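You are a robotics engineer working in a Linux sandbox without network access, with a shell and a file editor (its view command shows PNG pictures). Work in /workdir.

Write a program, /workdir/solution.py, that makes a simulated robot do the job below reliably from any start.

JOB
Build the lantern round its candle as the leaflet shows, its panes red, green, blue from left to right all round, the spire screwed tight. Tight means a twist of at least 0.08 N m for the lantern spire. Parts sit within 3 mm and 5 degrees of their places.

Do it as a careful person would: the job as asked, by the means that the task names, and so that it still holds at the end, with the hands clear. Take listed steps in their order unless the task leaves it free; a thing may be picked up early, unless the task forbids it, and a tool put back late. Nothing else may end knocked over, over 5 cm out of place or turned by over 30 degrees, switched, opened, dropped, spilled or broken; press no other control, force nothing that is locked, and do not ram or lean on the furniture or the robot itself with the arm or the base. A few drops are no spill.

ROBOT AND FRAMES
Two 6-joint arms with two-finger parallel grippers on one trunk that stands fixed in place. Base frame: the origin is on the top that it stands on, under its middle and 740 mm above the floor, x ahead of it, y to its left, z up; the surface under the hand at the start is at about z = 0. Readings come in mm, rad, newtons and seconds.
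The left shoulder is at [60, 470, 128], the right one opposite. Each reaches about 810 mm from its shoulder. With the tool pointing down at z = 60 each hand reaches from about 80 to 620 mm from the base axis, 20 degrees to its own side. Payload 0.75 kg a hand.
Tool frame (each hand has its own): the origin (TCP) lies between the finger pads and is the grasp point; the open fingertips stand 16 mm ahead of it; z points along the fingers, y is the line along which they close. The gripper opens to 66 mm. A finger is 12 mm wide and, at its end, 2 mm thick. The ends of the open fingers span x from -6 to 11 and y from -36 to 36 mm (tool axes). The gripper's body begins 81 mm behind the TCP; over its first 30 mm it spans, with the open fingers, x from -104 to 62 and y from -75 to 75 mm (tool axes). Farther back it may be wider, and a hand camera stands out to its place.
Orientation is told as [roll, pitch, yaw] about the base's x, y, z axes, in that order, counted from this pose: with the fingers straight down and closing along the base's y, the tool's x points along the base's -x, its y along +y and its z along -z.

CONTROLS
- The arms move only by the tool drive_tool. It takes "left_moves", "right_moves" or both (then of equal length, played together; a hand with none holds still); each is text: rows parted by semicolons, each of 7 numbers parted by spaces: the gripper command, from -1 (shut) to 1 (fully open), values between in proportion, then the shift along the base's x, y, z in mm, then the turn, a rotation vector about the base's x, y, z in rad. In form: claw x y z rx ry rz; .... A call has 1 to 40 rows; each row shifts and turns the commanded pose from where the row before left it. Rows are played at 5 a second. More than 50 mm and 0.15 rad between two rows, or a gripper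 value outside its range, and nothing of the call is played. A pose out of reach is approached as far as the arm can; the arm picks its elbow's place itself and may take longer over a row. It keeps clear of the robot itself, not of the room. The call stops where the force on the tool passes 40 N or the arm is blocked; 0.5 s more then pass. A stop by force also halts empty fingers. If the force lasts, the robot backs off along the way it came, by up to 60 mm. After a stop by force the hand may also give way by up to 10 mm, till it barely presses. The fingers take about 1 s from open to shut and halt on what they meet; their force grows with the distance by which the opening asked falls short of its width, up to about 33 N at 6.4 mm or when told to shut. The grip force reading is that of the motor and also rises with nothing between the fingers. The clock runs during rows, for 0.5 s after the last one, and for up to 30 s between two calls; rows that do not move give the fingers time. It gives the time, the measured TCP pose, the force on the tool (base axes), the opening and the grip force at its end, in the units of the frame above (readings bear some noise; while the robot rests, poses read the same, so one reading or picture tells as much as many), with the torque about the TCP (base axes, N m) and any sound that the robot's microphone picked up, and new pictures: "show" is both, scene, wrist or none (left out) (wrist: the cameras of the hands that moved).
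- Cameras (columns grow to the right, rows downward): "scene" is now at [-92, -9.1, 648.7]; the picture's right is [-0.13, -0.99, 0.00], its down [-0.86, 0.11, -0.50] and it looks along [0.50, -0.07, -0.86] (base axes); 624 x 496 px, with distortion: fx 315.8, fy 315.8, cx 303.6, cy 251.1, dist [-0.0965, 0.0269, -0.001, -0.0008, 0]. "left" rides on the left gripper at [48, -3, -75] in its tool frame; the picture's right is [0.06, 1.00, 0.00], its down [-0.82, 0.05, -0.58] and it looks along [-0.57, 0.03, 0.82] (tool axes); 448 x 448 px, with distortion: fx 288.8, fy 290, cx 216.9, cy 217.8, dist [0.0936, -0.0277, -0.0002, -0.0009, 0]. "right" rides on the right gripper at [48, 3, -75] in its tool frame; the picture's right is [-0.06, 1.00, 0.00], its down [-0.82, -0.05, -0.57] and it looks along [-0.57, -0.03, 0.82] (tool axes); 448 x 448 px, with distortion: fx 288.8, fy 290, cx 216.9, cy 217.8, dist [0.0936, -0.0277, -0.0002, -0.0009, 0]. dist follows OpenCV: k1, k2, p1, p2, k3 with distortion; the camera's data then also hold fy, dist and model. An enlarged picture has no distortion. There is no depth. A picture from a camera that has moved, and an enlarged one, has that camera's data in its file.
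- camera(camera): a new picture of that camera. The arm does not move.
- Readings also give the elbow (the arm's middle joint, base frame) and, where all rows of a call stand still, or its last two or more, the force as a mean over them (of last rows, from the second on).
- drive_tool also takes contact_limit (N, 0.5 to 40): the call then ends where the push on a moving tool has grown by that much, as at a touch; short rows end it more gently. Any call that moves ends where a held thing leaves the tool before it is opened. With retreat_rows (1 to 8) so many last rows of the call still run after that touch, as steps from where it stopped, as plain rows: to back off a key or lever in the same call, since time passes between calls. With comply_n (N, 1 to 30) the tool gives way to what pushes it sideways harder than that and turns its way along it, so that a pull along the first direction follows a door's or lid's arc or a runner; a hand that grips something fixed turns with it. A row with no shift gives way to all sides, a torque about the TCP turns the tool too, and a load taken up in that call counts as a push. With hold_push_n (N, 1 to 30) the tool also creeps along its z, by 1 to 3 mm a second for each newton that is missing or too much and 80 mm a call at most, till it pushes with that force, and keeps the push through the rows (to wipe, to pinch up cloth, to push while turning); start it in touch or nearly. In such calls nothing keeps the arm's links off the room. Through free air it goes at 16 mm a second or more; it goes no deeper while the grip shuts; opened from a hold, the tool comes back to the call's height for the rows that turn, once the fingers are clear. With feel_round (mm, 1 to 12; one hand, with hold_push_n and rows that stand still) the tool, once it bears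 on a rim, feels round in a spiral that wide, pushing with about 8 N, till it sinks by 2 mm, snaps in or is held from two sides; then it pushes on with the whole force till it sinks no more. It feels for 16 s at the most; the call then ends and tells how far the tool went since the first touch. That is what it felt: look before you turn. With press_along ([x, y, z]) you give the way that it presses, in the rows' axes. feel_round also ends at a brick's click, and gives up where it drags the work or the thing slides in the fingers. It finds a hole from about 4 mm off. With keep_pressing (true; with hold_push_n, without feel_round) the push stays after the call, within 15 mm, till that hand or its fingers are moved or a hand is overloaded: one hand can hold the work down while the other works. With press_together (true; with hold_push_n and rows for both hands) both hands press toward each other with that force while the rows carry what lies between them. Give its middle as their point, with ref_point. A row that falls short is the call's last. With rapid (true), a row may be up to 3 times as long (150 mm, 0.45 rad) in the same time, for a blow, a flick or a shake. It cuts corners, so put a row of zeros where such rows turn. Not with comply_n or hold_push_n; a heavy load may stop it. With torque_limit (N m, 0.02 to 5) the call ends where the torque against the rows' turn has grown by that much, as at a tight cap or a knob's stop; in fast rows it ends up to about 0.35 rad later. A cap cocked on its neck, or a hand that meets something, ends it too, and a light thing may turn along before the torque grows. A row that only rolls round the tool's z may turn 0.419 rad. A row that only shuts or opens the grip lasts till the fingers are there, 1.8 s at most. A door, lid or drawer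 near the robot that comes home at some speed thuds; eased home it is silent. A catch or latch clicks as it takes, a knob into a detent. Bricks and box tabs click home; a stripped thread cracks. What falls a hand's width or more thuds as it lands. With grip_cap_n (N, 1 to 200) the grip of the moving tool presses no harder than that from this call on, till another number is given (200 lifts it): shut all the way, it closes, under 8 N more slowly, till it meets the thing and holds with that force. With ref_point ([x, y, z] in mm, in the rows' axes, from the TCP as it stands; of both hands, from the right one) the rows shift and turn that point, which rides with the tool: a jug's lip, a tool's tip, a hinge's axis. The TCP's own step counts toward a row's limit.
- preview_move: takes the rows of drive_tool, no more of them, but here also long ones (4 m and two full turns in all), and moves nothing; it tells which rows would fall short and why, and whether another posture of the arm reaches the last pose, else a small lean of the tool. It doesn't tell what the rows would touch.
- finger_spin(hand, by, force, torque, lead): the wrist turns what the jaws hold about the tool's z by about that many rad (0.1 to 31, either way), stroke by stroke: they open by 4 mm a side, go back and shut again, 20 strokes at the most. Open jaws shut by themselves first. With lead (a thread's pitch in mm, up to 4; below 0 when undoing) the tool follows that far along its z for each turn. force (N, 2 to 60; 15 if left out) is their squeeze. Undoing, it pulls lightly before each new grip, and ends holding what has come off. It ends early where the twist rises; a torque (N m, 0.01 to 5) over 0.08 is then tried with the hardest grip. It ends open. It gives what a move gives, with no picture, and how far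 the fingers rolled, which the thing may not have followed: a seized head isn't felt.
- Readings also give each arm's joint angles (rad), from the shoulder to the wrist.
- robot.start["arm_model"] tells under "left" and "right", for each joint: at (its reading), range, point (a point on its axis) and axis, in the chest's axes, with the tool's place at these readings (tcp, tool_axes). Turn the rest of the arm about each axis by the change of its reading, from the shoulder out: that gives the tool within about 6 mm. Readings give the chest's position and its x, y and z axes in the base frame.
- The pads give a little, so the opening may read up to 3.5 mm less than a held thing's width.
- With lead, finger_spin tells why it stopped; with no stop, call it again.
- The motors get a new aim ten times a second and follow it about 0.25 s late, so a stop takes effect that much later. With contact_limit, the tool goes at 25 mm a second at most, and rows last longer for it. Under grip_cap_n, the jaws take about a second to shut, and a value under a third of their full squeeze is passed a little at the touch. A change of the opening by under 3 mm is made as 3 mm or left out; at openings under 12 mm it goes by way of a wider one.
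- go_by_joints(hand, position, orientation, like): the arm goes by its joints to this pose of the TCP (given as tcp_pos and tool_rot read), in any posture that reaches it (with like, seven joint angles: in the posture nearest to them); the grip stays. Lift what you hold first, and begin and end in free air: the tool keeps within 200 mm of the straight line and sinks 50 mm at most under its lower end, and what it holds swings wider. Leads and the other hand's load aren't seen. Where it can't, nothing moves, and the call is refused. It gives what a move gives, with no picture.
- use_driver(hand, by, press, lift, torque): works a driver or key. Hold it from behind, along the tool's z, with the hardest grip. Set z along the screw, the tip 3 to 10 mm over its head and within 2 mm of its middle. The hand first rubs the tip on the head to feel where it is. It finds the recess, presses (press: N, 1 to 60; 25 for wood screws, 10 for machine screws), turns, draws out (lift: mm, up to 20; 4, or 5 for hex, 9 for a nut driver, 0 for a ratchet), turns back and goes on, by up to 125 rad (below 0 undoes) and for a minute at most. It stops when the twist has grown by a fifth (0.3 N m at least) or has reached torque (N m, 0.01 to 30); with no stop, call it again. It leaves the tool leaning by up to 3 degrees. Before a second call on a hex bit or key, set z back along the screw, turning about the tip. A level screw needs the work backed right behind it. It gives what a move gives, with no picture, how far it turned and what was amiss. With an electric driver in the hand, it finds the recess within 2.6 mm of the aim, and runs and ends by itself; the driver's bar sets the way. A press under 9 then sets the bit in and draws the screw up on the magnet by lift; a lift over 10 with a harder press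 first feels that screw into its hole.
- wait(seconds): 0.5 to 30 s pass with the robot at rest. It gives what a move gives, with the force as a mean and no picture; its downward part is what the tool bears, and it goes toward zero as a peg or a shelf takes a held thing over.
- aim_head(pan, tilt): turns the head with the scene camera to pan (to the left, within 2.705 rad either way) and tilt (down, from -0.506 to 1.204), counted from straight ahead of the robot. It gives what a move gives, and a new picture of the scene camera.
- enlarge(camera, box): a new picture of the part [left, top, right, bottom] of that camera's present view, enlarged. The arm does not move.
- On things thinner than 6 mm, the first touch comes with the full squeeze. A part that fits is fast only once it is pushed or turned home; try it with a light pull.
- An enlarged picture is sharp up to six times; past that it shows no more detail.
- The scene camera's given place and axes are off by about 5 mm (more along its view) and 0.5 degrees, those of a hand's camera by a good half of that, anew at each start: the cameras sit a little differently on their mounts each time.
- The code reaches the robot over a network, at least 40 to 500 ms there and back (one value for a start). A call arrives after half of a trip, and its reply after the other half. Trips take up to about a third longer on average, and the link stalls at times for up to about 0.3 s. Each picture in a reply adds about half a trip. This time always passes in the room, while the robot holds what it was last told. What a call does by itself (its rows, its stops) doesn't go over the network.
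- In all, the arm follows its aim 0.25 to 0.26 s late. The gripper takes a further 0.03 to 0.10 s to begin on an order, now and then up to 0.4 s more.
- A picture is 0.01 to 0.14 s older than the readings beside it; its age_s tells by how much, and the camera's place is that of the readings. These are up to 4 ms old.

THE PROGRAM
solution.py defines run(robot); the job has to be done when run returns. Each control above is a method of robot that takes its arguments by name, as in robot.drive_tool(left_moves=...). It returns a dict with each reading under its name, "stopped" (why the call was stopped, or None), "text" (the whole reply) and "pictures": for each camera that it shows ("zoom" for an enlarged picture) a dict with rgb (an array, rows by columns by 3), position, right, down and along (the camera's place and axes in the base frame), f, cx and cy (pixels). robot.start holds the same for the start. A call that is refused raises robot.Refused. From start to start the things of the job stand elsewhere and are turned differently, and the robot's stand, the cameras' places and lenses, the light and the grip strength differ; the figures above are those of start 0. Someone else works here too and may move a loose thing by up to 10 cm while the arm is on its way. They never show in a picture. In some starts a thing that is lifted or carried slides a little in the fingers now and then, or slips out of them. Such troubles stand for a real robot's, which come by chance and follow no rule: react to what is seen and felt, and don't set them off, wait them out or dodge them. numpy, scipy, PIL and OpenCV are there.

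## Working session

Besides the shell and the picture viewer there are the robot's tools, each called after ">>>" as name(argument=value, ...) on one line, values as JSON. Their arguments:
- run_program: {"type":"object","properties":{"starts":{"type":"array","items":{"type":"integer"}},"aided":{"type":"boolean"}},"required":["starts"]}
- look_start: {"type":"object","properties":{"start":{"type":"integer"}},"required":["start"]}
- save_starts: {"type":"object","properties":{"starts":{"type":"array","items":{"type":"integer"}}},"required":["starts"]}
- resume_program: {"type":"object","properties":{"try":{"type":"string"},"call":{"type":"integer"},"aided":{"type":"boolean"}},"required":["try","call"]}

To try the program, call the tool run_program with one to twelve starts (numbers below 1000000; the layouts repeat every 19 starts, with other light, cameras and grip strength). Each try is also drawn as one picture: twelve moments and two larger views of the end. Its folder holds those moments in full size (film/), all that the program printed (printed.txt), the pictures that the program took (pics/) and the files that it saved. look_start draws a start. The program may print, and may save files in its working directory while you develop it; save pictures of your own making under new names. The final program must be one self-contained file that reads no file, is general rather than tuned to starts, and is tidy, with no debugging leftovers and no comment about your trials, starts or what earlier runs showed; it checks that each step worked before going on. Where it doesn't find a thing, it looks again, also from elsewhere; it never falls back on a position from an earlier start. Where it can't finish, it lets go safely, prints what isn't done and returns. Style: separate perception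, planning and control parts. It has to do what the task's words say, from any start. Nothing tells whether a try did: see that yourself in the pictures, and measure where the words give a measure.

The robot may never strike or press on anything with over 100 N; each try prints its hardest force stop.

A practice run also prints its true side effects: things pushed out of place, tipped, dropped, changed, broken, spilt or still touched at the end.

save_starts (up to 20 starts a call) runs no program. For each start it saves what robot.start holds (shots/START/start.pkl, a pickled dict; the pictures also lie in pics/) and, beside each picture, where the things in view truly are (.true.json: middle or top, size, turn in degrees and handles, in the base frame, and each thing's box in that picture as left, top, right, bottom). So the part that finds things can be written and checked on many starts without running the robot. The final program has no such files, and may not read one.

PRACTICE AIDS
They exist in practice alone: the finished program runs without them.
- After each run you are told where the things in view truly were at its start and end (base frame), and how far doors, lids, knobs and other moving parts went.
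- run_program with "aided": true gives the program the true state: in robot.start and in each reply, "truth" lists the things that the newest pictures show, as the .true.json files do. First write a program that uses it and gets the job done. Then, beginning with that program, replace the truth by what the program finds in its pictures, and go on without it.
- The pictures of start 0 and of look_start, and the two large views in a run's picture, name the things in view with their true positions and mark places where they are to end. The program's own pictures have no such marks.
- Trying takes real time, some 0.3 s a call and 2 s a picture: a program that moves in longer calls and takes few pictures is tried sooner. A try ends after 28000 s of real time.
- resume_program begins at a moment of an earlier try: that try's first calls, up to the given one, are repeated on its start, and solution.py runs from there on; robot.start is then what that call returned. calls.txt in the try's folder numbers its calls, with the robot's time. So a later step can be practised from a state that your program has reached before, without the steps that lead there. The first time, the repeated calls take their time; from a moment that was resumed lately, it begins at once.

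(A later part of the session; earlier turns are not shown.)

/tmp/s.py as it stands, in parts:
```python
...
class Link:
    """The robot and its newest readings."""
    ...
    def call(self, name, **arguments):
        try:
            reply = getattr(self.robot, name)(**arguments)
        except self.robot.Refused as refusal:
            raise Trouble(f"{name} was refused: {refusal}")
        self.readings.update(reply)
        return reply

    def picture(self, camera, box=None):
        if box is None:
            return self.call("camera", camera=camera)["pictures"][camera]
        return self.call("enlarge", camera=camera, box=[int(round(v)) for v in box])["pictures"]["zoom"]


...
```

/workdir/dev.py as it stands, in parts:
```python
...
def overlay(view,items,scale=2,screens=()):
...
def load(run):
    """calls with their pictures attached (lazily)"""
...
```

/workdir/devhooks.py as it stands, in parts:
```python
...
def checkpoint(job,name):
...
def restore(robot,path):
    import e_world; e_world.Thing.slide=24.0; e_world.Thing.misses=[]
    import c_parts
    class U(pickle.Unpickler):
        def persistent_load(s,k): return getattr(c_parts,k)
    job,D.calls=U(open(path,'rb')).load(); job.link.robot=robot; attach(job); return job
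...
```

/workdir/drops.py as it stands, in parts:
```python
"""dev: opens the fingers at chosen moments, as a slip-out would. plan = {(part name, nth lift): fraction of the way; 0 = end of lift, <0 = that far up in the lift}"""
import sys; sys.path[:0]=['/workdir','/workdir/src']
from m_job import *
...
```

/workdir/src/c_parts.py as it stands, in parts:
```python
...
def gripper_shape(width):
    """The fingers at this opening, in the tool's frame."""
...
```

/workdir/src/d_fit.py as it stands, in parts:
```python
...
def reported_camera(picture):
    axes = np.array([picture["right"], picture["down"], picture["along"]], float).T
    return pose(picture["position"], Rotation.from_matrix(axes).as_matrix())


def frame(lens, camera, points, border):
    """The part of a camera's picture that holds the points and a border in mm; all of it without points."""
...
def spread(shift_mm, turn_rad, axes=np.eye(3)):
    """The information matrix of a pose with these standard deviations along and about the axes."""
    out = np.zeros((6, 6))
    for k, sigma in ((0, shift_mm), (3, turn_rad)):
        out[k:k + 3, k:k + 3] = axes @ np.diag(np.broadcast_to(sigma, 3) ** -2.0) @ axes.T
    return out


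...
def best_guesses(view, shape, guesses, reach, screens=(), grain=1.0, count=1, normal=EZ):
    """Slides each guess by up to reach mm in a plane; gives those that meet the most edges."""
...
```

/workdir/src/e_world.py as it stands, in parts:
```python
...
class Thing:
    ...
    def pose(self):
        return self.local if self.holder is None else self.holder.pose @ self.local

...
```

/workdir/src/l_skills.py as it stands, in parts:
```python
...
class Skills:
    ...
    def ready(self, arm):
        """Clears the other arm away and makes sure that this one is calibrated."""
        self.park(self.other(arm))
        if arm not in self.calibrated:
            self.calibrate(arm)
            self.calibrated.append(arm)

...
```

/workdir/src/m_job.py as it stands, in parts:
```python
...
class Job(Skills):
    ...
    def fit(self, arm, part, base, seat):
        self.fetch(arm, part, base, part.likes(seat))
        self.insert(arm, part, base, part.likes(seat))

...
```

```bash
cd /workdir && cat src/d_fit.py; sed -n 1,258p src/h_arm.py
```

```text
from b_shape import *
# =============================================================================
# Perception: fitting a model to the edges in pictures
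# =============================================================================


LINEAR_LIGHT = ((np.arange(256) / 255) ** 2.2).astype(np.float32)
FAINT_EDGE, CLEAR_EDGE = 0.02, 0.08


class View:
    """A picture without distortion, and the pose of its camera in some frame."""

    def __init__(self, picture, camera=None):
        rgb = np.ascontiguousarray(picture["rgb"])
        self.f, self.cx, self.cy = picture["f"], picture["cx"], picture["cy"]
        if picture.get("dist") is not None:
            lens = np.array([[self.f, 0, self.cx], [0, picture["fy"], self.cy], [0, 0, 1]])
            plain = np.array([[self.f, 0, self.cx], [0, self.f, self.cy], [0, 0, 1]])
            maps = cv2.initUndistortRectifyMap(lens, np.asarray(picture["dist"], float), None, plain,
                                               rgb.shape[1::-1], cv2.CV_32FC1)
            rgb = cv2.remap(rgb, *maps, cv2.INTER_CUBIC, borderMode=cv2.BORDER_REPLICATE)
        self.rgb = rgb
        self.size = np.array(rgb.shape[1::-1])
        self.grey = np.full(3, 128.0)
        self.light = cv2.GaussianBlur(LINEAR_LIGHT[rgb], (0, 0), 0.7)
        self.place(reported_camera(picture) if camera is None else camera)

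    def place(self, camera):
        self.camera = camera
        self.eye = camera[:3, 3]

    def project(self, points):
        local = (np.asarray(points, float) - self.eye) @ self.camera[:3, :3]
        return local[..., :2] / np.maximum(local[..., 2:], 1.0) * self.f + (self.cx, self.cy)

    def rays(self, pixels):
        flat = (np.asarray(pixels, float) - (self.cx, self.cy)) / self.f
        return unit(np.concatenate([flat, np.ones_like(flat[..., :1])], -1)) @ self.camera[:3, :3].T

    def at_height(self, pixels, z):
        rays = self.rays(pixels)
        return self.eye + rays * (z - self.eye[2]) / rays[..., 2:]

    def contains(self, pixels, border=3):
        return ((pixels >= border) & (pixels <= self.size - 1 - border)).all(-1)

    def sample(self, pixels):
        pixels = pixels.astype(np.float32)
        return cv2.remap(self.light, pixels[..., 0], pixels[..., 1], cv2.INTER_LINEAR,
                         borderMode=cv2.BORDER_REPLICATE)


def reported_camera(picture):
    axes = np.array([picture["right"], picture["down"], picture["along"]], float).T
    return pose(picture["position"], Rotation.from_matrix(axes).as_matrix())


def frame(lens, camera, points, border):
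    """The part of a camera's picture that holds the points and a border in mm; all of it without points."""
    size = np.array(lens["rgb"].shape[1::-1])
    if points is None:
        return (0, 0, *size)
    local = apply(inverse(camera), points)
    depth = np.maximum(local[:, 2:], 20.0)
    flat = np.clip(local[:, :2] / depth, -1.2, 1.2)
    pixels = flat * (1 + lens["dist"][0] * (flat ** 2).sum(1, keepdims=True)) * lens["f"] + (lens["cx"], lens["cy"])
    pad = border * lens["f"] / depth
    low, high = np.clip((pixels - pad).min(0), 0, size), np.clip((pixels + pad).max(0), 0, size)
    side = np.minimum(np.maximum(high - low, max(size.min() / 6, 0.6 * (high - low).max())), size)
    low = np.clip((low + high - side) / 2, 0, size - side)
    return (*low, *(low + side))


class Outline:
    """The edges of a shape that a view shows, and the steps of colour found near them."""

    def __init__(self, view, shape, where, screens=()):
        self.view = view
        eye = apply(inverse(where), view.eye)
        points, tangents, weights = shape.edges(eye)
        placed = apply(where, points)
        pixels = view.project(placed)
        along = view.project(apply(where, points + 0.1 * tangents)) - pixels
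        scale = view.f / np.linalg.norm(placed - view.eye, axis=1)
        keep = view.contains(pixels) & (np.linalg.norm(along, axis=1) > 0.015 * scale)
        keep[keep] = ~shape.hides(eye, points[keep], -0.12)
        for screen, screen_pose, margin in screens:
            local = inverse(screen_pose)
            keep[keep] = ~screen.hides(apply(local, view.eye), apply(local, placed[keep]), margin)
        self.keep = keep
        self.points, self.weights = points[keep], weights[keep]
        self.pixels, self.scale = pixels[keep], scale[keep]
        self.along = unit(along[keep])
        self.normals = self.along[:, ::-1] * (1, -1)

    def search(self, reach):
        """Keeps the clearest few steps of colour within reach pixels of each edge point."""
        reach = int(np.clip(np.ceil(reach), 2, 40))
        across = np.arange(-reach - 2, reach + 3)
        line = self.pixels[:, None] + across[None, :, None] * self.normals[:, None]
        colours = sum(self.view.sample(line + side * self.along[:, None]) for side in (-1.5, 0, 1.5)) / 3
        slope = np.linalg.norm(colours[:, 2:] - colours[:, :-2], axis=2) / 2
        before, middle, after = slope[:, :-2], slope[:, 1:-1], slope[:, 2:]
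        contrast = middle / (colours[:, 2:-2].max(2) + 0.03)
        peaks = np.where((middle >= before) & (middle > after), contrast, 0)
        best = np.argsort(-peaks, axis=1)[:, :4]
        before, middle, after, peaks = (np.take_along_axis(a, best, 1) for a in (before, middle, after, peaks))
        fine = 0.5 * (before - after) / np.minimum(before - 2 * middle + after, -1e-9)
        self.offsets = best - reach + np.clip(fine, -0.5, 0.5)
        self.strength = np.clip((peaks - FAINT_EDGE) / (CLEAR_EDGE - FAINT_EDGE), 0, 1)

    def match(self, where, tolerance):
        """Residuals in pixels, their trust (0 to 1) and their derivatives by a step of the pose."""
        view = self.view
        placed = apply(where, self.points)
        moved = ((view.project(placed) - self.pixels) * self.normals).sum(1)
        gaps = self.offsets - moved[:, None]
        trust = self.strength * np.clip(1 - (gaps / tolerance) ** 2, 0, 1) ** 2
        best = trust.argmax(1)[:, None]
        local = (placed - view.eye) @ view.camera[:3, :3]
        depthwise = -(self.normals * local[:, :2]).sum(1) / local[:, 2]
        by_shift = np.c_[self.normals, depthwise] * (view.f / local[:, 2:]) @ view.camera[:3, :3].T
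        jacobian = np.c_[by_shift, np.cross(placed - where[:3, 3], by_shift)]
        return np.take_along_axis(gaps, best, 1)[:, 0], np.take_along_axis(trust, best, 1)[:, 0], jacobian


class Fit:
    """A fitted pose, with the share and the number of edge points that bear it out."""

    def __init__(self, where, support, count, information):
        self.pose, self.support, self.count, self.information = where, support, count, information


def spread(shift_mm, turn_rad, axes=np.eye(3)):
    """The information matrix of a pose with these standard deviations along and about the axes."""
    out = np.zeros((6, 6))
    for k, sigma in ((0, shift_mm), (3, turn_rad)):
        out[k:k + 3, k:k + 3] = axes @ np.diag(np.broadcast_to(sigma, 3) ** -2.0) @ axes.T
    return out


def fit(views, shape, guess, prior, reach, screens=(), anchor=None):
    """Refines a pose whose edges lie within reach mm of those in the views."""
    where = guess
    anchor = guess if anchor is None else anchor
    result = Fit(guess, 0.0, 0, prior)
    for stage in (reach, 0.5 * reach, 0.2 * reach, 0.0):
        outlines = [o for o in (Outline(v, shape, where, screens) for v in views) if len(o.points)]
        if not outlines:
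            return result
        tolerances = [max(1.5, max(stage, 0.25) * np.median(o.scale)) for o in outlines]
        for outline, tolerance in zip(outlines, tolerances):
            outline.search(tolerance)
        for _ in range(4):
            information, pull = prior.copy(), prior @ difference(anchor, where)
            information[3:, 3:] += 1e8 * shape.turned * np.outer(where[:3, 2], where[:3, 2])
            agree = total = count = 0.0
            for outline, tolerance in zip(outlines, tolerances):
                gaps, trust, jacobian = outline.match(where, tolerance)
                weights = trust * outline.weights / (0.5 * tolerance) ** 2
                information += jacobian.T @ (jacobian * weights[:, None])
                pull += jacobian.T @ (weights * gaps)
                agree += outline.weights @ (trust > 0.15)
                total += outline.weights.sum()
                count += (trust > 0.15).sum()
            where = nudged(where, np.linalg.solve(information, pull))
        result = Fit(where, agree / total, int(count), information)
    return result


class EdgeMaps:
    """For each of twelve directions, how clearly each cell of a shrunk view lies on an edge with that normal."""

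    def __init__(self, view, where, grain):
        self.shrink = max(1.0, grain * view.f / np.linalg.norm(where - view.eye))
        small = cv2.resize(view.rgb, None, fx=1 / self.shrink, fy=1 / self.shrink, interpolation=cv2.INTER_AREA)
        small = cv2.GaussianBlur(small.astype(np.float32), (0, 0), 0.6)
        gx, gy = (cv2.Sobel(small, cv2.CV_32F, *order) / 8 for order in ((1, 0), (0, 1)))
        xx, yy, xy = (gx * gx).sum(2), (gy * gy).sum(2), (gx * gy).sum(2)
        normal = 0.5 * np.arctan2(2 * xy, xx - yy)
        clear = np.clip(np.sqrt(xx + yy) / (small.max(2) + 60) / 0.05 - 0.2, 0, 1)
        maps = [clear * (np.cos(normal - np.float32(k * np.pi / 12)) ** 8 - 0.3) for k in range(12)]
        self.maps = np.array([cv2.GaussianBlur(m, (0, 0), 0.7) for m in maps])

    def cells(self, pixels):
        return np.round((pixels + 0.5) / self.shrink - 0.5).astype(int)

    @staticmethod
    def directions(outline):
        return np.round(np.arctan2(outline.normals[:, 1], outline.normals[:, 0]) * 12 / np.pi).astype(int) % 12


def best_guesses(view, shape, guesses, reach, screens=(), grain=1.0, count=1, normal=EZ):
    """Slides each guess by up to reach mm in a plane; gives those that meet the most edges."""
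    edges = EdgeMaps(view, apply(guesses[0], shape.points.mean(0)), grain)
    steps = int(np.ceil(reach / grain))
    steps = min(steps, int(np.ceil(reach * view.f / np.linalg.norm(guesses[0][:3, 3] - view.eye) / edges.shrink)) + 1)
    maps = np.pad(edges.maps, ((0, 0), (steps + 2,) * 2, (steps + 2,) * 2))
    side = 2 * steps + 1
    ranked = []
    for guess in guesses:
        outline = Outline(view, shape, guess, screens)
        if len(outline.points) < 10:
            continue
        score = np.zeros((side, side), np.float32)
        for (column, row), k, weight in zip(edges.cells(outline.pixels) + 2, edges.directions(outline), outline.weights):
            score += weight * maps[k, row:row + side, column:column + side]
        row, column = np.unravel_index(score.argmax(), score.shape)
        middle = apply(guess, outline.points.mean(0)) - view.eye
        ray = view.rays(view.project(view.eye + middle) + edges.shrink * np.array([column - steps, row - steps]))
        slid = pose(ray * (middle @ normal) / (ray @ normal) - middle) @ guess
        ranked.append((score.max() / (outline.weights.sum() + 10), slid))
    ranked.sort(key=lambda entry: -entry[0])
    return [where for _, where in ranked[:count]] or guesses[:1]


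def best_shifts(view, shape, guesses, shifts, screens, count):
    """Of all guesses with all shifts, some that meet the most edges and are not alike."""
    edges = EdgeMaps(view, apply(guesses[0], shape.points.mean(0)), 0.6)
    maps = np.pad(edges.maps, ((0, 0), (1, 1), (1, 1)))
    ranked = []
    for guess in guesses:
        outline = Outline(view, shape, guess, screens)
        cells = edges.cells(view.project(apply(guess, outline.points) + shifts[:, None])) + 1
        cells = np.clip(cells, 0, np.array(maps.shape[:0:-1]) - 1)
        scores = maps[edges.directions(outline), cells[..., 1], cells[..., 0]] @ outline.weights
        ranked += [(scores[k] / (outline.weights.sum() + 10), pose(shifts[k]) @ guess) for k in np.argsort(-scores)[:8]]
    chosen = []
    for _, where in sorted(ranked, key=lambda entry: -entry[0]):
        if all(np.abs(apply(where, shape.bounds) - apply(other, shape.bounds)).max() > 2.5 for other in chosen):
            chosen.append(where)
            if len(chosen) == count:
                break
    return chosen
from g_kin import *
from f_survey import *
from devhooks import *  # dev
# =============================================================================
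# Control: moving one arm
# =============================================================================

FULL_OPENING = 66.0
CAMERA_MOUNTS = {"left": pose((47.86, -2.63, -74.92), rotation((-0.4903, -0.4616, 1.4599))),
                 "right": pose((47.65, 2.9, -75.71), rotation((-0.4692, -0.498, 1.5744)))}
ROW_SHIFT, ROW_TURN, ROW_ROLL, ROWS_PER_CALL = 49.0, 0.148, 0.35, 40


def claw_for(width):
    return 2 * min(width, FULL_OPENING) / FULL_OPENING - 1


class Link:
    """The robot and its newest readings."""

    def __init__(self, robot):
        self.robot = robot
        self.readings = dict(robot.start)

    def call(self, name, **arguments):
        try:
            reply = getattr(self.robot, name)(**arguments)
        except self.robot.Refused as refusal:
            raise Trouble(f"{name} was refused: {refusal}")
        self.readings.update(reply)
        return reply

    def picture(self, camera, box=None):
        if box is None:
            return self.call("camera", camera=camera)["pictures"][camera]
        return self.call("enlarge", camera=camera, box=[int(round(v)) for v in box])["pictures"]["zoom"]


class Head:
    def __init__(self, link):
        self.link = link
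        self.lens = link.readings["pictures"]["scene"]

    def aim(self, pan, tilt):
        self.lens = self.link.call("aim_head", pan=pan, tilt=tilt)["pictures"]["scene"]

    def look(self, points=None, border=0.0):
        """The picture taken when the head was aimed, or a new one enlarged round the given points."""
        if points is None:
            return View(self.lens)
        return View(self.link.picture("scene", frame(self.lens, reported_camera(self.lens), points, border)))


def eased(length, fastest, slowest):
    """The fractions of a way that are done after each row, with gentle steps at both ends."""
    first, last = [], []
    step = slowest
    while sum(first) + sum(last) < length:
        last.append(step)
        if sum(first) + sum(last) < length:
            first.append(min(fastest, 2 * step))
        step = min(fastest, 2 * step)
    steps = np.array(first + last[::-1] or [1.0])
    return np.cumsum(steps) / steps.sum()


class Lags:
    """How far friction and weight keep each joint behind its aim; learned from where the joints come to rest."""

    USUAL = 1e-3 * np.array([[-0.7, 2.2, 0, 0, 1.4], [3.5, 2.7, -21.2, 13.7, 0.3], [0.3, 5.0, -12.2, 0, 7.0],
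                             [0, 2.1, 0, 0, 1.3], [0.4, 1.8, -14.1, 0, 4.5], [0, 2.6, 0, 0, 2.0]])

    def __init__(self, chain):
        self.chain = chain
        self.weights = self.USUAL.copy()
        self.doubts = np.tile(0.1 * np.eye(5), (6, 1, 1))

    def terms(self, q, sense, pace):
        """For each joint: one, the way it turns (-1, 0 or 1), the lever of the hand's weight, and their products."""
        tool, points, axes = self.chain.frames(q)
        lever = np.cross(apply(tool, (-10, 0, -90)) - points, axes)[:, 2] / 400
        return np.stack(np.broadcast_arrays(1.0, sense, lever, sense * lever, sense * pace), 1)

    def at(self, q, sense=0.0, pace=0.0):
        return (self.weights * self.terms(q, sense, pace)).sum(1)

    def learn(self, q, sense, pace, errors, joints):
        for joint, terms in zip(joints, self.terms(q, sense, pace)[joints]):
            self.doubts[joint] += np.diag([0.003, 0.003, 0, 0, 0])
            along = self.doubts[joint] @ terms
            gain = along / (terms @ along + 1)
            self.weights[joint] += gain * np.clip(errors[joint], -0.012, 0.012)
            self.doubts[joint] -= np.outer(gain, along)


class Arm:
    """One arm. Joint angles are in terms of the readings; tool poses are the true ones."""

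    def __init__(self, link, side):
        self.link, self.side = link, side
        self.chain = Chain(link.readings, side)
        self.lens = link.readings["pictures"][side]
        self.offsets = np.zeros(6)
        self.mount = CAMERA_MOUNTS[side]
        self.lags = Lags(self.chain)
        self.claw = 1.0
        self.aim = None

    def reading(self, name):
        return np.array(self.link.readings[f"{self.side}_{name}"], float)

    @property
    def q(self):
        """The joint angles, refined by the tool's pose, which is read more finely."""
        q = self.reading("joint angles")[JOINTS]
        error = difference(tool_pose(self.reading("tcp_pos"), self.reading("tool_rot")), self.chain.forward(q))
        return q + self.chain.step(q, error)

    @property
    def width(self):
        return float(self.reading("width"))

    @property
    def pose(self):
        return self.tool_at(self.q)

    def tool_at(self, q):
        return self.chain.forward(q + self.offsets)

    def joints_for(self, tool):
        q = self.chain.solve(tool)
        if q is None:
            raise Trouble(f"the {self.side} arm cannot reach a pose")
        q += self.chain.step(q, difference(tool, self.chain.forward(q)))
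        return q - self.offsets

    def regain_aim(self):
        """Sets the commanded pose, which is not reported and strays over many rows, to a known one."""
        aim = self.q + self.lags.at(self.q)
        goal = self.chain.forward(aim)
        angles = Rotation.from_matrix(goal[:3, :3] @ FINGERS_DOWN).as_euler("xyz")
        self.link.call("go_by_joints", hand=self.side, position=goal[:3, 3].tolist(), orientation=angles.tolist(),
                       like=np.insert(aim, 2, 0.0).tolist())
        self.aim = aim

    def rows(self, aims):
        """The rows that take the commanded pose through these joint aims."""
        if self.aim is None:
            self.regain_aim()
        rows = []
        for before, aim in zip([self.aim, *aims], aims):
            step = difference(self.chain.forward(aim), self.chain.forward(before))
            count = 1 + int(max(np.linalg.norm(step[:3]) / ROW_SHIFT, np.linalg.norm(step[3:]) / ROW_TURN))
            rows += [np.r_[self.claw, step / count]] * count
        return rows

    def play(self, rows, aim, **options):
        """Sends rows that end at this joint aim. Tells whether all of them were played."""
        self.aim = None
        for k in range(0, len(rows), ROWS_PER_CALL):
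            moves = ";".join(" ".join(f"{v:.6f}" for v in row) for row in rows[k:k + ROWS_PER_CALL])
            reply = self.link.call("drive_tool", **{f"{self.side}_moves": moves}, **options)
            play_log(self, aim, reply)  # dev
            if reply["stopped"] or "reach" in reply["text"]:
                return False
        self.aim = aim
        return True

    def follow(self, path, free=True, **options):
        """Takes the joints through the path, one entry a row. Tells whether all of it was played."""
        if self.aim is None:
            self.regain_aim()
        path = np.vstack([self.q, path])
        steps = np.diff(path, axis=0)
        moving = np.ptp(path, axis=0) > 0.0012
        pace = np.minimum(np.abs(steps[-3:].sum(0)) / 0.1, 1.0)
        sense, aims = np.zeros(6), []
        for q, step in zip(path, np.vstack([steps, np.zeros(6)])):
            sense = np.where(moving & (np.abs(step) > 1e-4), np.sign(step), sense)
            aims.append(q + self.lags.at(q, sense, pace))
        played = self.play(self.rows(aims), aims[-1], **options)
        lag_log(self, path, aims, sense, free and played)  # dev
        if played and free:
            turned = np.minimum(path[-1] * sense, self.q * sense) - (path[-7:] * sense).min(0) > 0.004
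            self.lags.learn(path[-1], sense, pace, path[-1] - self.q, np.flatnonzero(turned))
        return played

    def line(self, goal, point=(0, 0, 0), fastest=30.0, slowest=3.0, start=None):
        """The joint path on which a point of the tool goes straight to where it is at the goal."""
        start = (self.pose if start is None else start) @ pose(point)
        step = difference(goal @ pose(point), start)
        path = np.array([self.joints_for(nudged(start, done * step) @ inverse(pose(point)))
                         for done in eased(np.linalg.norm(step * LEVER), fastest, slowest)])
        return np.unwrap(np.vstack([self.q, path]), axis=0)[1:]

    def arrive(self, path):
        """Follows a path through free air and checks that the arm got to its end."""
        if not self.follow(path) or np.abs(self.q - path[-1]).max() > 0.06:
            raise Trouble(f"the {self.side} arm was held up ({self.link.readings['stopped']})")

    def move(self, goal, **pace):
        self.arrive(self.line(goal, **pace))

    def travel(self, q, goal):
        """How far the tool goes on the straight way in joint space, with turns counted as shifts."""
        samples = [self.chain.forward(q + s * (goal - q)) for s in np.linspace(0, 1, 7)]
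        steps = np.array([difference(b, a) for a, b in zip(samples, samples[1:])])
        return 6 * max(np.linalg.norm(steps[:, :3], axis=1).max(), 310 * np.linalg.norm(steps[:, 3:], axis=1).max())

    def swing(self, corners):
        """Goes straight in joint space to each of the given postures in turn."""
        self.regain_aim()
        legs = zip([self.q, *corners], corners)
        self.arrive(np.vstack([a + eased(self.travel(a, b), 43.0, 6.0 if b is corners[-1] else 15.0)[:, None] * (b - a)
                               for a, b in legs]))

    def lift_by_shoulder(self, height):
        """Raises the hand by at least a small height, whatever it carries."""
        start = self.pose[2, 3]
        self.follow([self.q - 0.003 * np.eye(6)[1]], free=False)
        for _ in range(8):
            if self.aim is not None and self.pose[2, 3] < start + height:
                aim = self.aim - 0.005 * np.eye(6)[1]
                self.play(self.rows([aim]), aim)
        return self.pose[2, 3] - start

    def roll(self, angle, **options):
        """Turns the hand about its own axis. Tells whether it turned all the way."""
        if self.aim is None:
            self.regain_aim()
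        count = 1 + int(abs(angle) / ROW_ROLL)
        change = angle * self.chain.roll_sense
        row = np.r_[self.claw, 0, 0, 0, self.chain.frames(self.aim)[2][5] * change / count]
        return self.play([row] * count, self.aim + change * np.eye(6)[5], **options)

    def spin_tight(self, torque, lead):
        """Screws on with the wrist's own strokes. Gives the twist that stopped them, or zero."""
        reply = self.link.call("finger_spin", hand=self.side, by=4.0, torque=torque, lead=lead)
        self.aim, self.claw = None, 1.0
        log("finger_spin", reply["fingers rolled"], reply["strokes"], reply.get("sound"))  # dev
        reason = reply["stopped"] or ""
        twist = re.search(r"(\d+\.\d+) N m", reason)
        return float(twist.group(1)) if twist else torque * ("torque asked for" in reason)

    def open_to(self, width, **options):
        """Sets the fingers. First the aims drop their lead, under which the joints would creep on."""
        aim = self.q + self.lags.at(self.q)
        rows = self.rows([aim])
        self.claw = claw_for(width)
        self.play(rows + [np.r_[self.claw, np.zeros(6)]], aim, **options)

    def look(self, points=None, border=0.0):
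        """A picture from the hand's camera, enlarged round the given points and a border in mm."""
        camera = self.pose @ self.mount
        return View(self.link.picture(self.side, frame(self.lens, camera, points, border)), camera)

    def fingers(self, margin=1.0):
        return gripper_shape(self.width), self.pose, margin
```

```bash
cd /workdir && cat > solution.py <<'EOF'
import sys; sys.path[:0]=['/workdir','/workdir/src']
from m_job import *
import pickle
def run(robot):
    link=Link(robot); 
    tcp=np.array(robot.start['right_tcp_pos']); t=tcp-(0,0,70)
    eye=np.array([-92,-9,649.]); d=t-eye
    r=link.call('aim_head',pan=float(np.arctan2(d[1],d[0])),tilt=float(min(1.2,np.arctan2(-d[2],np.hypot(*d[:2])))))
    lens=r['pictures']['scene']
    p=link.picture('scene',frame(lens,reported_camera(lens),t[None],80))
    cv2.imwrite('head.png',p['rgb'][...,::-1]); print(p['rgb'].shape,p['f'])
    pickle.dump(p,open('head.pkl','wb'))
EOF
```

```text
(no output)
```

>>> resume_program(try="044_start86", call=252)

```text
start 86: the program ran to its end; ended at 465 s after 2 calls; force stops 0; side effects: fanous pane is still touched; picture: runs/045_start86/film.png
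truly, at the start (base frame, mm): lantern foot middle [319.0, 73.0, 17.0], turned -167.0 degrees; candle stub middle [133.0, 41.0, 30.0], turned -108.0 degrees; lantern post middle [342.0, 390.0, 66.0], turned -3.0 degrees; lantern post middle [339.0, 330.0, 66.0], turned -3.0 degrees; lantern post middle [336.0, 270.0, 66.0], turned -3.0 degrees; lantern post middle [402.0, 387.0, 66.0], turned -3.0 degrees; lantern post middle [399.0, 327.0, 66.0], turned -3.0 degrees; lantern post middle [396.0, 267.0, 66.0], turned -3.0 degrees; red pane middle [219.0, -202.0, 57.0], turned -98.0 degrees; green pane middle [277.0, -293.0, 57.0], turned -98.0 degrees; blue pane middle [231.0, -121.0, 57.0], turned -98.0 degrees; red pane middle [300.0, -131.0, 57.0], turned -98.0 degrees; green pane middle [208.0, -283.0, 57.0], turned -98.0 degrees; blue pane middle [289.0, -212.0, 57.0], turned -98.0 degrees; lantern roof middle [453.0, -244.0, 40.0], turned -129.0 degrees; lantern spire middle [247.0, 439.0, 14.0], turned 148.0 degrees
truly, at the end (base frame, mm): lantern foot middle [170.0, 31.0, 17.0], turned 168.0 degrees; candle stub middle [170.0, 30.0, 46.0], turned -150.0 degrees; lantern post middle [125.0, 71.0, 73.0], turned -103.0 degrees; lantern post middle [113.0, 13.0, 73.0], turned -42.0 degrees; lantern post middle [157.0, -28.0, 73.0], turned -102.0 degrees; lantern post middle [183.0, 89.0, 73.0], turned -42.0 degrees; lantern post middle [227.0, 49.0, 73.0], turned 18.0 degrees; lantern post middle [214.0, -10.0, 73.0], turned -42.0 degrees; red pane middle [221.0, 19.0, 80.0], turned -102.0 degrees; green pane middle [203.0, 67.0, 219.0], turned 138.0 degrees; blue pane middle [231.0, -121.0, 57.0], turned -98.0 degrees; red pane middle [300.0, -131.0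, 57.0], turned -98.0 degrees; green pane middle [206.0, -283.0, 57.0], turned -98.0 degrees; blue pane middle [288.0, -212.0, 57.0], turned -98.0 degrees; lantern spire middle [247.0, 439.0, 14.0], turned 148.0 degrees; post block middle [369.0, 329.0, 13.0], turned -93.0 degrees
(497, 624, 3) 1667.4
```

>>> resume_program(try="044_start78", call=214)

```text
start 78: the program ran to its end; ended at 462 s after 2 calls; force stops 0; side effects: fanous pane is still touched; picture: runs/046_start78/film.png
truly, at the start (base frame, mm): lantern foot middle [211.0, 90.0, 17.0], turned 52.0 degrees; candle stub middle [458.0, 276.0, 30.0], turned 98.0 degrees; lantern post middle [340.0, 412.0, 66.0], turned -16.0 degrees; lantern post middle [324.0, 354.0, 66.0], turned -16.0 degrees; lantern post middle [308.0, 296.0, 66.0], turned -16.0 degrees; lantern post middle [397.0, 396.0, 66.0], turned -16.0 degrees; lantern post middle [381.0, 338.0, 66.0], turned -16.0 degrees; lantern post middle [365.0, 280.0, 66.0], turned -16.0 degrees; red pane middle [182.0, -171.0, 57.0], turned -112.0 degrees; green pane middle [216.0, -274.0, 57.0], turned -112.0 degrees; blue pane middle [213.0, -96.0, 57.0], turned -112.0 degrees; red pane middle [278.0, -122.0, 57.0], turned -112.0 degrees; green pane middle [151.0, -247.0, 57.0], turned -112.0 degrees; blue pane middle [247.0, -198.0, 57.0], turned -112.0 degrees; lantern roof middle [505.0, -114.0, 40.0], turned 20.0 degrees; lantern spire middle [195.0, 354.0, 14.0], turned -179.0 degrees
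truly, at the end (base frame, mm): lantern foot middle [265.0, 38.0, 17.0], turned 52.0 degrees; candle stub middle [265.0, 37.0, 46.0], turned 119.0 degrees; lantern post middle [273.0, 97.0, 73.0], turned -38.0 degrees; lantern post middle [321.0, 61.0, 73.0], turned -98.0 degrees; lantern post middle [257.0, -22.0, 73.0], turned -98.0 degrees; lantern post middle [218.0, 75.0, 73.0], turned 22.0 degrees; lantern post middle [210.0, 15.0, 73.0], turned -157.0 degrees; lantern post middle [313.0, 1.0, 73.0], turned -158.0 degrees; red pane middle [299.0, 77.0, 221.0], turned -38.0 degrees; green pane middle [215.0, -274.0, 57.0], turned -112.0 degrees; blue pane middle [213.0, -95.0, 57.0], turned -112.0 degrees; red pane middle [278.0, -122.0, 57.0], turned -112.0 degrees; green pane middle [151.0, -247.0, 57.0], turned -112.0 degrees; blue pane middle [246.0, -198.0, 57.0], turned -112.0 degrees; lantern roof middle [505.0, -114.0, 40.0], turned 20.0 degrees; lantern spire middle [195.0, 354.0, 14.0], turned -179.0 degrees
(497, 624, 3) 1691.9
```

```bash
cd /workdir && python -c "
import cv2,numpy as np
a=[cv2.imread(f'runs/{r}/head.png') for r in ('045_start86','046_start78')]
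cv2.imwrite('view/a.png',np.hstack(a))"
```

```text
(no output)
```

View /workdir/view/a.png

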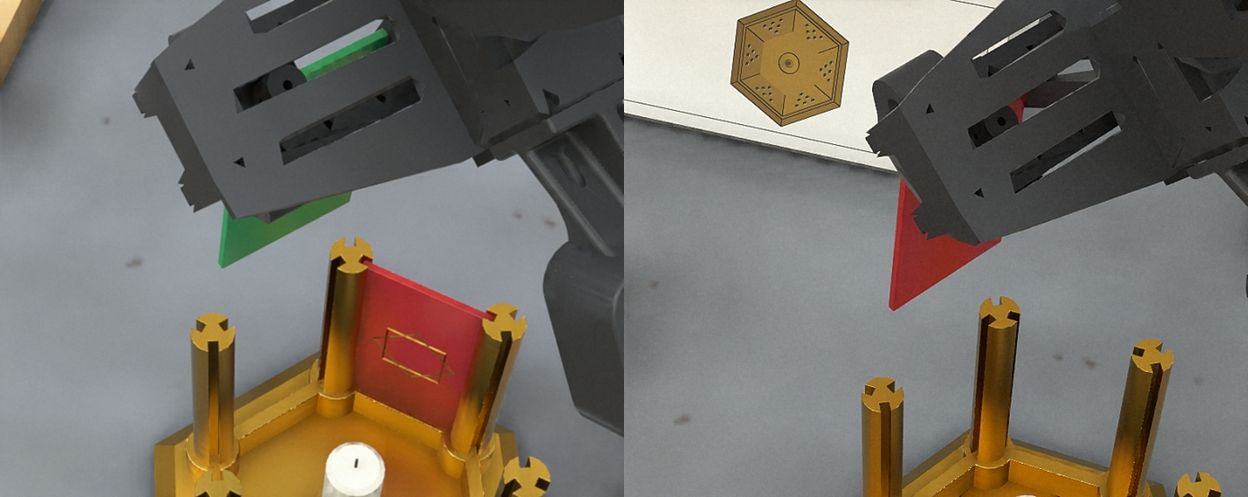

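```bash
cd /workdir; cat > solution.py <<'EOF'
import sys; sys.path[:0]=['/workdir','/workdir/src']
from m_job import *
import pickle, l_skills, i_calibration
def run(robot):
    job=restore(robot,'/workdir/runs/044_start88/ck/0.pkl')
    arm=job.arms[0]
    old=i_calibration.joint_offsets
    def jo(arm,sightings,foot):
        out=old(arm,sightings,foot); print(out[0]*1000,out[2]); pickle.dump((sightings,foot,arm.mount),open('sight.pkl','wb')); return out
    l_skills.joint_offsets=jo
    oldm=i_calibration.camera_mount
    def cm(view,width):
        pickle.dump((view,width),open('fing.pkl','wb')); return oldm(view,width)
    l_skills.camera_mount=cm
    olds=i_calibration.sight_foot
    def sf(arm,world,shots,reach):
        pickle.dump(shots,open('shots.pkl','wb')); return olds(arm,world,shots,reach)
    l_skills.sight_foot=sf
    try: job.ready(arm)
    except Trouble as e: print(e)
    checkpoint(job,'cal')
EOF
```

```text
(no output)
```

>>> resume_program(try="044_start88", call=22)

```text
start 88: the program ran to its end; ended at 69 s after 14 calls; force stops 0; side effects: none; picture: runs/047_start88/film.png
truly, at the start (base frame, mm): lantern foot middle [165.0, 101.0, 17.0], turned -20.0 degrees; candle stub middle [334.0, 156.0, 30.0], turned -86.0 degrees; lantern post middle [388.0, 477.0, 66.0], turned -31.0 degrees; lantern post middle [357.0, 425.0, 66.0], turned -31.0 degrees; lantern post middle [327.0, 373.0, 66.0], turned -31.0 degrees; lantern post middle [439.0, 446.0, 66.0], turned -31.0 degrees; lantern post middle [409.0, 394.0, 66.0], turned -31.0 degrees; lantern post middle [378.0, 343.0, 66.0], turned -31.0 degrees; red pane middle [234.0, -148.0, 57.0], turned -103.0 degrees; green pane middle [284.0, -243.0,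 57.0], turned -103.0 degrees; blue pane middle [252.0, -68.0, 57.0], turned -103.0 degrees; red pane middle [320.0, -83.0, 57.0], turned -103.0 degrees; green pane middle [216.0, -228.0, 57.0], turned -103.0 degrees; blue pane middle [302.0, -163.0, 57.0], turned -103.0 degrees; lantern roof middle [489.0, -120.0, 40.0], turned -96.0 degrees; lantern spire middle [23.0, 184.0, 14.0], turned 90.0 degrees
truly, at the end (base frame, mm): lantern foot middle [165.0, 101.0, 17.0], turned -20.0 degrees; candle stub middle [334.0, 156.0, 30.0], turned -86.0 degrees; lantern post middle [357.0, 425.0, 66.0], turned -31.0 degrees; lantern post middle [327.0, 373.0, 66.0], turned -31.0 degrees; lantern post middle [439.0, 446.0, 66.0], turned -31.0 degrees; lantern post middle [409.0, 394.0, 66.0], turned -31.0 degrees; lantern post middle [378.0, 343.0, 66.0], turned -31.0 degrees; red pane middle [234.0, -148.0, 57.0], turned -103.0 degrees; green pane middle [284.0, -243.0, 57.0], turned -103.0 degrees; blue pane middle [252.0, -68.0, 57.0], turned -103.0 degrees; red pane middle [320.0, -83.0, 57.0], turned -103.0 degrees; green pane middle [216.0, -228.0, 57.0], turned -103.0 degrees; blue pane middle [302.0, -163.0, 57.0], turned -103.0 degrees; lantern roof middle [489.0, -120.0, 40.0], turned -96.0 degrees; lantern spire middle [23.0, 184.0, 14.0], turned 90.0 degrees; pane block middle [267.0, -156.0, 14.0], turned -103.0 degrees
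[-28.44   9.23  15.38  31.5   10.39   7.73] 0.16289454680022958
[-25.02   1.36  25.69  33.71   9.69  33.68] 0.7093103376446663
[-19.01   0.34  23.12  32.2   10.84  57.15] 4.139712245835426
[-17.35   2.83  21.98  31.87  10.93  62.32] 4.573101324799836
the foot is not where it was
```

```bash
cd /workdir && grep -h "fingers\|calibrated" runs/04[014]_start*/log.txt | awk '/fingers/{f=$0} /calibrated/{print f, "|", $0}' | sed 's/ *[0-9.]* c[0-9]* *//g' | cut -c1-120 | sort -t'|' -k2,2 | head -60; grep -n "def gripper_shape" -A32 src/c_parts.py
```

```text
fingers 1.00 [-0.31  1.35 -1.45] |calibrated left [  2.61  -0.52   0.95   8.84 -34.46   6.67] misfit 1.32
fingers 1.00 [ 4.36 -1.46  0.38] |calibrated left [  2.89  -1.81   4.12  17.76 -36.11   3.45] misfit 0.82
fingers 0.99 [ 1.56 -0.6  -0.3 ] |calibrated left [  3.64   0.48   3.81 -15.9  -25.99 -18.67] misfit 1.11
fingers 1.00 [ 0.38 -3.98  1.7 ] |calibrated left [  8.57   1.01   2.77 -19.82 -24.95  -5.98] misfit 1.01
fingers 1.00 [ 0.17 -1.11  0.06] |calibrated left [ -3.47  -4.51   7.7   37.55 -43.82 107.97] misfit 0.96
fingers 1.00 [ 2.55  0.87 -0.94] |calibrated left [ -6.7    0.94  -1.57  24.76 -14.2   25.69] misfit 0.52
fingers 1.00 [-1.57  0.13 -0.32] |calibrated left [ -6.8   -4.23   8.09 -14.09  23.24  20.05] misfit 0.99
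fingers 1.00 [ 4.42 -0.18 -0.77] |calibrated left [ -9.08  -6.47   1.22  36.2  -26.57  -2.44] misfit 0.63
fingers 1.00 [ 2.27 -0.83  0.15] |calibrated left [ 10.61  11.34 -11.56 -61.16  45.31  -6.48] misfit 0.50
fingers 1.00 [-0.26  0.06  2.26] |calibrated left [ 10.77  -3.13   4.22 -16.09 -32.81 -20.74] misfit 1.32
fingers 1.00 [-1.4   1.01 -1.33] |calibrated left [ 10.79   0.45   1.57  14.85 -35.59  12.49] misfit 0.91
fingers 1.00 [ 3.55 -0.49 -2.05] |calibrated left [ 14.17   2.1    1.91 -44.68  16.01 -84.18] misfit 0.49
fingers 0.98 [3.55 4.23 2.91] |calibrated left [ 15.71  -3.87   6.46 -54.83  -1.12 -37.88] misfit 0.91
fingers 0.99 [ 2.32 -1.52 -2.18] |calibrated left [ 23.74  10.95 -13.09 -63.39 -35.98  27.12] misfit 0.70
fingers 1.00 [-2.39 -1.53  1.17] |calibrated left [ 25.77   4.16   2.6  -74.26 -30.41 -29.95] misfit 0.49
fingers 1.00 [-2.23 -1.9   5.58] |calibrated left [ 52.73   9.44 -11.17 -62.86 -36.95  28.79] misfit 1.36
fingers 0.99 [-4.15  0.6   2.4 ] |calibrated left [-13.49   0.76   4.04  43.31  27.32  29.44] misfit 1.21
fingers 1.00 [ 6.08  0.45 -0.78] |calibrated left [-13.99 -14.25  19.08  86.59 -36.27 -46.76] misfit 1.00
fingers 0.99 [1.32 0.99 0.31] |calibrated left [-18.48  -2.22  -4.16  44.61  37.37 -85.19] misfit 0.80
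fingers 1.00 [ 0.07 -2.95  1.04] |calibrated left [-19.31  -7.69   4.48  44.15  39.11 -87.73] misfit 0.99
fingers 0.99 [ 2.87 -1.32 -1.13] |calibrated left [-22.16  -3.86   8.67  16.5   12.12  11.91] misfit 1.10
fingers 1.00 [-2.34  3.3   0.55] |calibrated left [-29.94  -2.54  -3.01  42.79  36.72 -83.51] misfit 0.68
fingers 1.00 [-1.4  -0.24  1.45] |calibrated left [-7.19 -8.58 13.59  1.26  4.76 20.9 ] misfit 0.87
fingers 1.00 [-0.19 -1.54  1.77] |calibrated left [13.81 -1.18  2.7  -2.12  8.48 33.31] misfit 0.53
fingers 0.98 [ 3.99 -3.03  0.55] |calibrated right [  0.23  -2.27   9.41 -43.4   20.11  15.81] misfit 1.14
fingers 1.00 [0.16 3.12 2.74] |calibrated right [  0.57   5.91   1.28 -40.43  10.8    6.99] misfit 0.98
fingers 0.99 [ 3.52 -3.76 -0.02] |calibrated right [  3.67   4.66   7.79 -23.17   7.69 -34.98] misfit 0.72
fingers 0.99 [-0.83  1.45 -1.84] |calibrated right [  4.36  -0.45   1.99 -46.04   5.64 -13.97] misfit 0.76
fingers 1.00 [0.67 0.33 1.24] |calibrated right [  5.75   1.06   4.94 -47.44   8.08 -24.7 ] misfit 0.50
fingers 0.98 [ 2.23 -1.13  1.94] |calibrated right [  6.88   1.18  -2.7  -42.52  31.9   -3.07] misfit 0.81
fingers 1.00 [ 0.98  0.08 -3.78] |calibrated right [  8.32   1.01  -1.63 -54.22  10.86  22.8 ] misfit 0.57
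fingers 0.99 [-0.37 -0.44  0.97] |calibrated right [ -1.57   6.96   1.76  -2.54  35.17 -29.73] misfit 0.43
fingers 1.00 [ 1.61 -2.2  -1.99] |calibrated right [ -2.68  -3.49 -10.2   63.32 -58.25  21.  ] misfit 0.79
fingers 1.00 [ 2.22 -0.89 -4.44] |calibrated right [ -8.57   3.74 -11.17  52.88  -1.83  15.19] misfit 0.92
fingers 1.00 [ 0.82  4.14 -6.24] |calibrated right [ -8.91  -1.03   5.68 -12.21  12.08 -28.46] misfit 1.25
fingers 1.00 [-0.04  1.84  1.14] |calibrated right [ -9.65   5.35   2.22  -0.48  37.56 -44.08] misfit 0.88
fingers 1.00 [-3.   -0.82  1.75] |calibrated right [ 20.3    5.32  -2.89 -59.53  -3.6    2.28] misfit 0.93
fingers 1.00 [-3.11  1.53  1.06] |calibrated right [-12.91   5.27   1.1    9.88  48.28 -94.85] misfit 0.72
fingers 1.00 [0.02 1.76 0.92] |calibrated right [-15.76  -8.45   8.96  31.15  22.27   0.92] misfit 0.48
fingers 1.00 [-0.49  2.44 -0.55] |calibrated right [-18.51  -3.37   0.93  53.44   6.28  33.92] misfit 1.08
fingers 1.00 [ 0.78  1.85 -1.75] |calibrated right [-19.78  -0.87  -5.69  39.01   3.97 -45.76] misfit 0.62
fingers 0.99 [ 2.48  2.14 -2.32] |calibrated right [-24.01  -1.64   2.78  88.54  23.48  -6.41] misfit 0.73
fingers 1.00 [-0.16  1.65  0.33] |calibrated right [-25.26  -2.76  -4.95  67.01  17.73 -44.17] misfit 0.75
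fingers 1.00 [-1.43 -0.66  3.11] |calibrated right [-25.42  -5.06  -2.94  70.95  30.13 -20.81] misfit 0.83
fingers 1.00 [-3.16 -2.94  4.9 ] |calibrated right [-25.98  -1.    -9.23  68.97  27.07 -55.16] misfit 0.74
fingers 1.00 [ 2.31  2.62 -3.85] |calibrated right [-28.05  -7.     1.8   31.04  31.73 -11.49] misfit 1.16
148:def gripper_shape(width):
149-    """The fingers at this opening, in the tool's frame."""
150-    shape = Shape(1.0)
151-    for side in (-1, 1):
152-        def place(points):
153-            return (np.asarray(points, float) + (0, width / 2, 0)) * (1, side, 1)
154-        shape.line(*place([[8.04, 2.3, 16], [14.3, 15.5, -15]]))
155-        shape.line(*place([[8.04, 0, 16], [-1.85, 0, 16]]), spacing=0.7)
156-        shape.line(*place([[-1.85, 0, 16], [-13, 3, -15]]))
157-        sections = ((16, (-1.85, 8.04), (0.3, 2.3)), (-15, (-13, 14.3), (2.2, 15.5)), (-55, (-27, 23), (5, 30)))
158-        shape.hull(place([[x, y, z] for z, xs, ys in sections for x in xs for y in ys]))
159-        shape.hull(place(box_corners((-30, 5, -85), (29, 45, -43))))
160-    return shape
161-
162-
163-FOOT, POST, PANE, ROOF = foot_shape(), post_shape(), pane_shape(), roof_shape()
164-CANDLE, SPIRE = turned_shape(CANDLE_PROFILE, 1.2), turned_shape(SPIRE_PROFILE, 0.8, smooth=(24,))
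165-POST_RACK, PANE_RACK, LEAFLET, STAND = post_rack_shape(), pane_rack_shape(), leaflet_shape(), stand_shape()
166-
167-SOCKETS = [turn(EZ, k * SIXTH) @ shift(RING_RADIUS, 0, FOOT_TOP - PEG_LENGTH) for k in range(6)]
168-SLOTS = [turn(EZ, (k + 0.5) * SIXTH) @ shift(RING_RADIUS * np.cos(SIXTH / 2), 0, FOOT_TOP) @ turn(EZ, np.pi / 2)
169-         for k in range(6)]
170-POST_TOP = FOOT_TOP - PEG_LENGTH + POST_LENGTH
171-CUP, ROOF_SEAT, SPIRE_SEAT = shift(z=16), shift(z=POST_TOP - 9), shift(z=KNOB_TOP)
172-FOOT_PLACES = {"candle": [CUP], "post": SOCKETS, "pane": SLOTS, "roof": [ROOF_SEAT]}
```

```bash
cd /workdir && cat > t36.py <<'EOF'
import sys,pickle; sys.path[:0]=['/workdir','/workdir/src']
from m_job import *
import dev,time
view,width=pickle.load(open('runs/047_start88/fing.pkl','rb'))
fingers=gripper_shape(width); fingers.solids=[]
g=best_guesses(view,fingers,[np.eye(4)],8,grain=0.6,normal=view.camera[:3,2])
f=fit([view],fingers,g[0],spread(2.5,0.003),4,anchor=np.eye(4)); print(g[0][:3,3],f.support,f.pose[:3,3])
ims=[dev.overlay(view,[(fingers,f.pose)],1.25)]
t=time.time()
gs=[pose(d*view.camera[:3,2]) for d in np.arange(-9,9.1,1.5)]
g=best_guesses(view,fingers,gs,12,grain=0.6,count=4,normal=view.camera[:3,2])
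for x in g:
    f=fit([view],fingers,x,spread(3,0.003),2,anchor=np.eye(4)); print(x[:3,3],f.support,f.pose[:3,3])
print(time.time()-t)
f=fit([view],fingers,g[0],spread(3,0.003),2,anchor=np.eye(4))
ims.append(dev.overlay(view,[(fingers,f.pose)],1.25))
cv2.imwrite('view/a.png',np.hstack(ims))
EOF
python t36.py
```

```text
[3.6  2.78 2.41] 0.7160493827160493 [4.08 2.9  1.35]
[ 5.89  0.88 -5.07] 0.987012987012987 [ 6.    0.66 -4.97]
[ 6.19  0.24 -6.66] 0.987012987012987 [ 6.    0.66 -4.97]
[ 5.56  0.92 -3.47] 0.987012987012987 [ 6.    0.66 -4.97]
[ 5.25  0.96 -1.86] 0.987012987012987 [ 6.    0.66 -4.97]
0.08372759819030762
```

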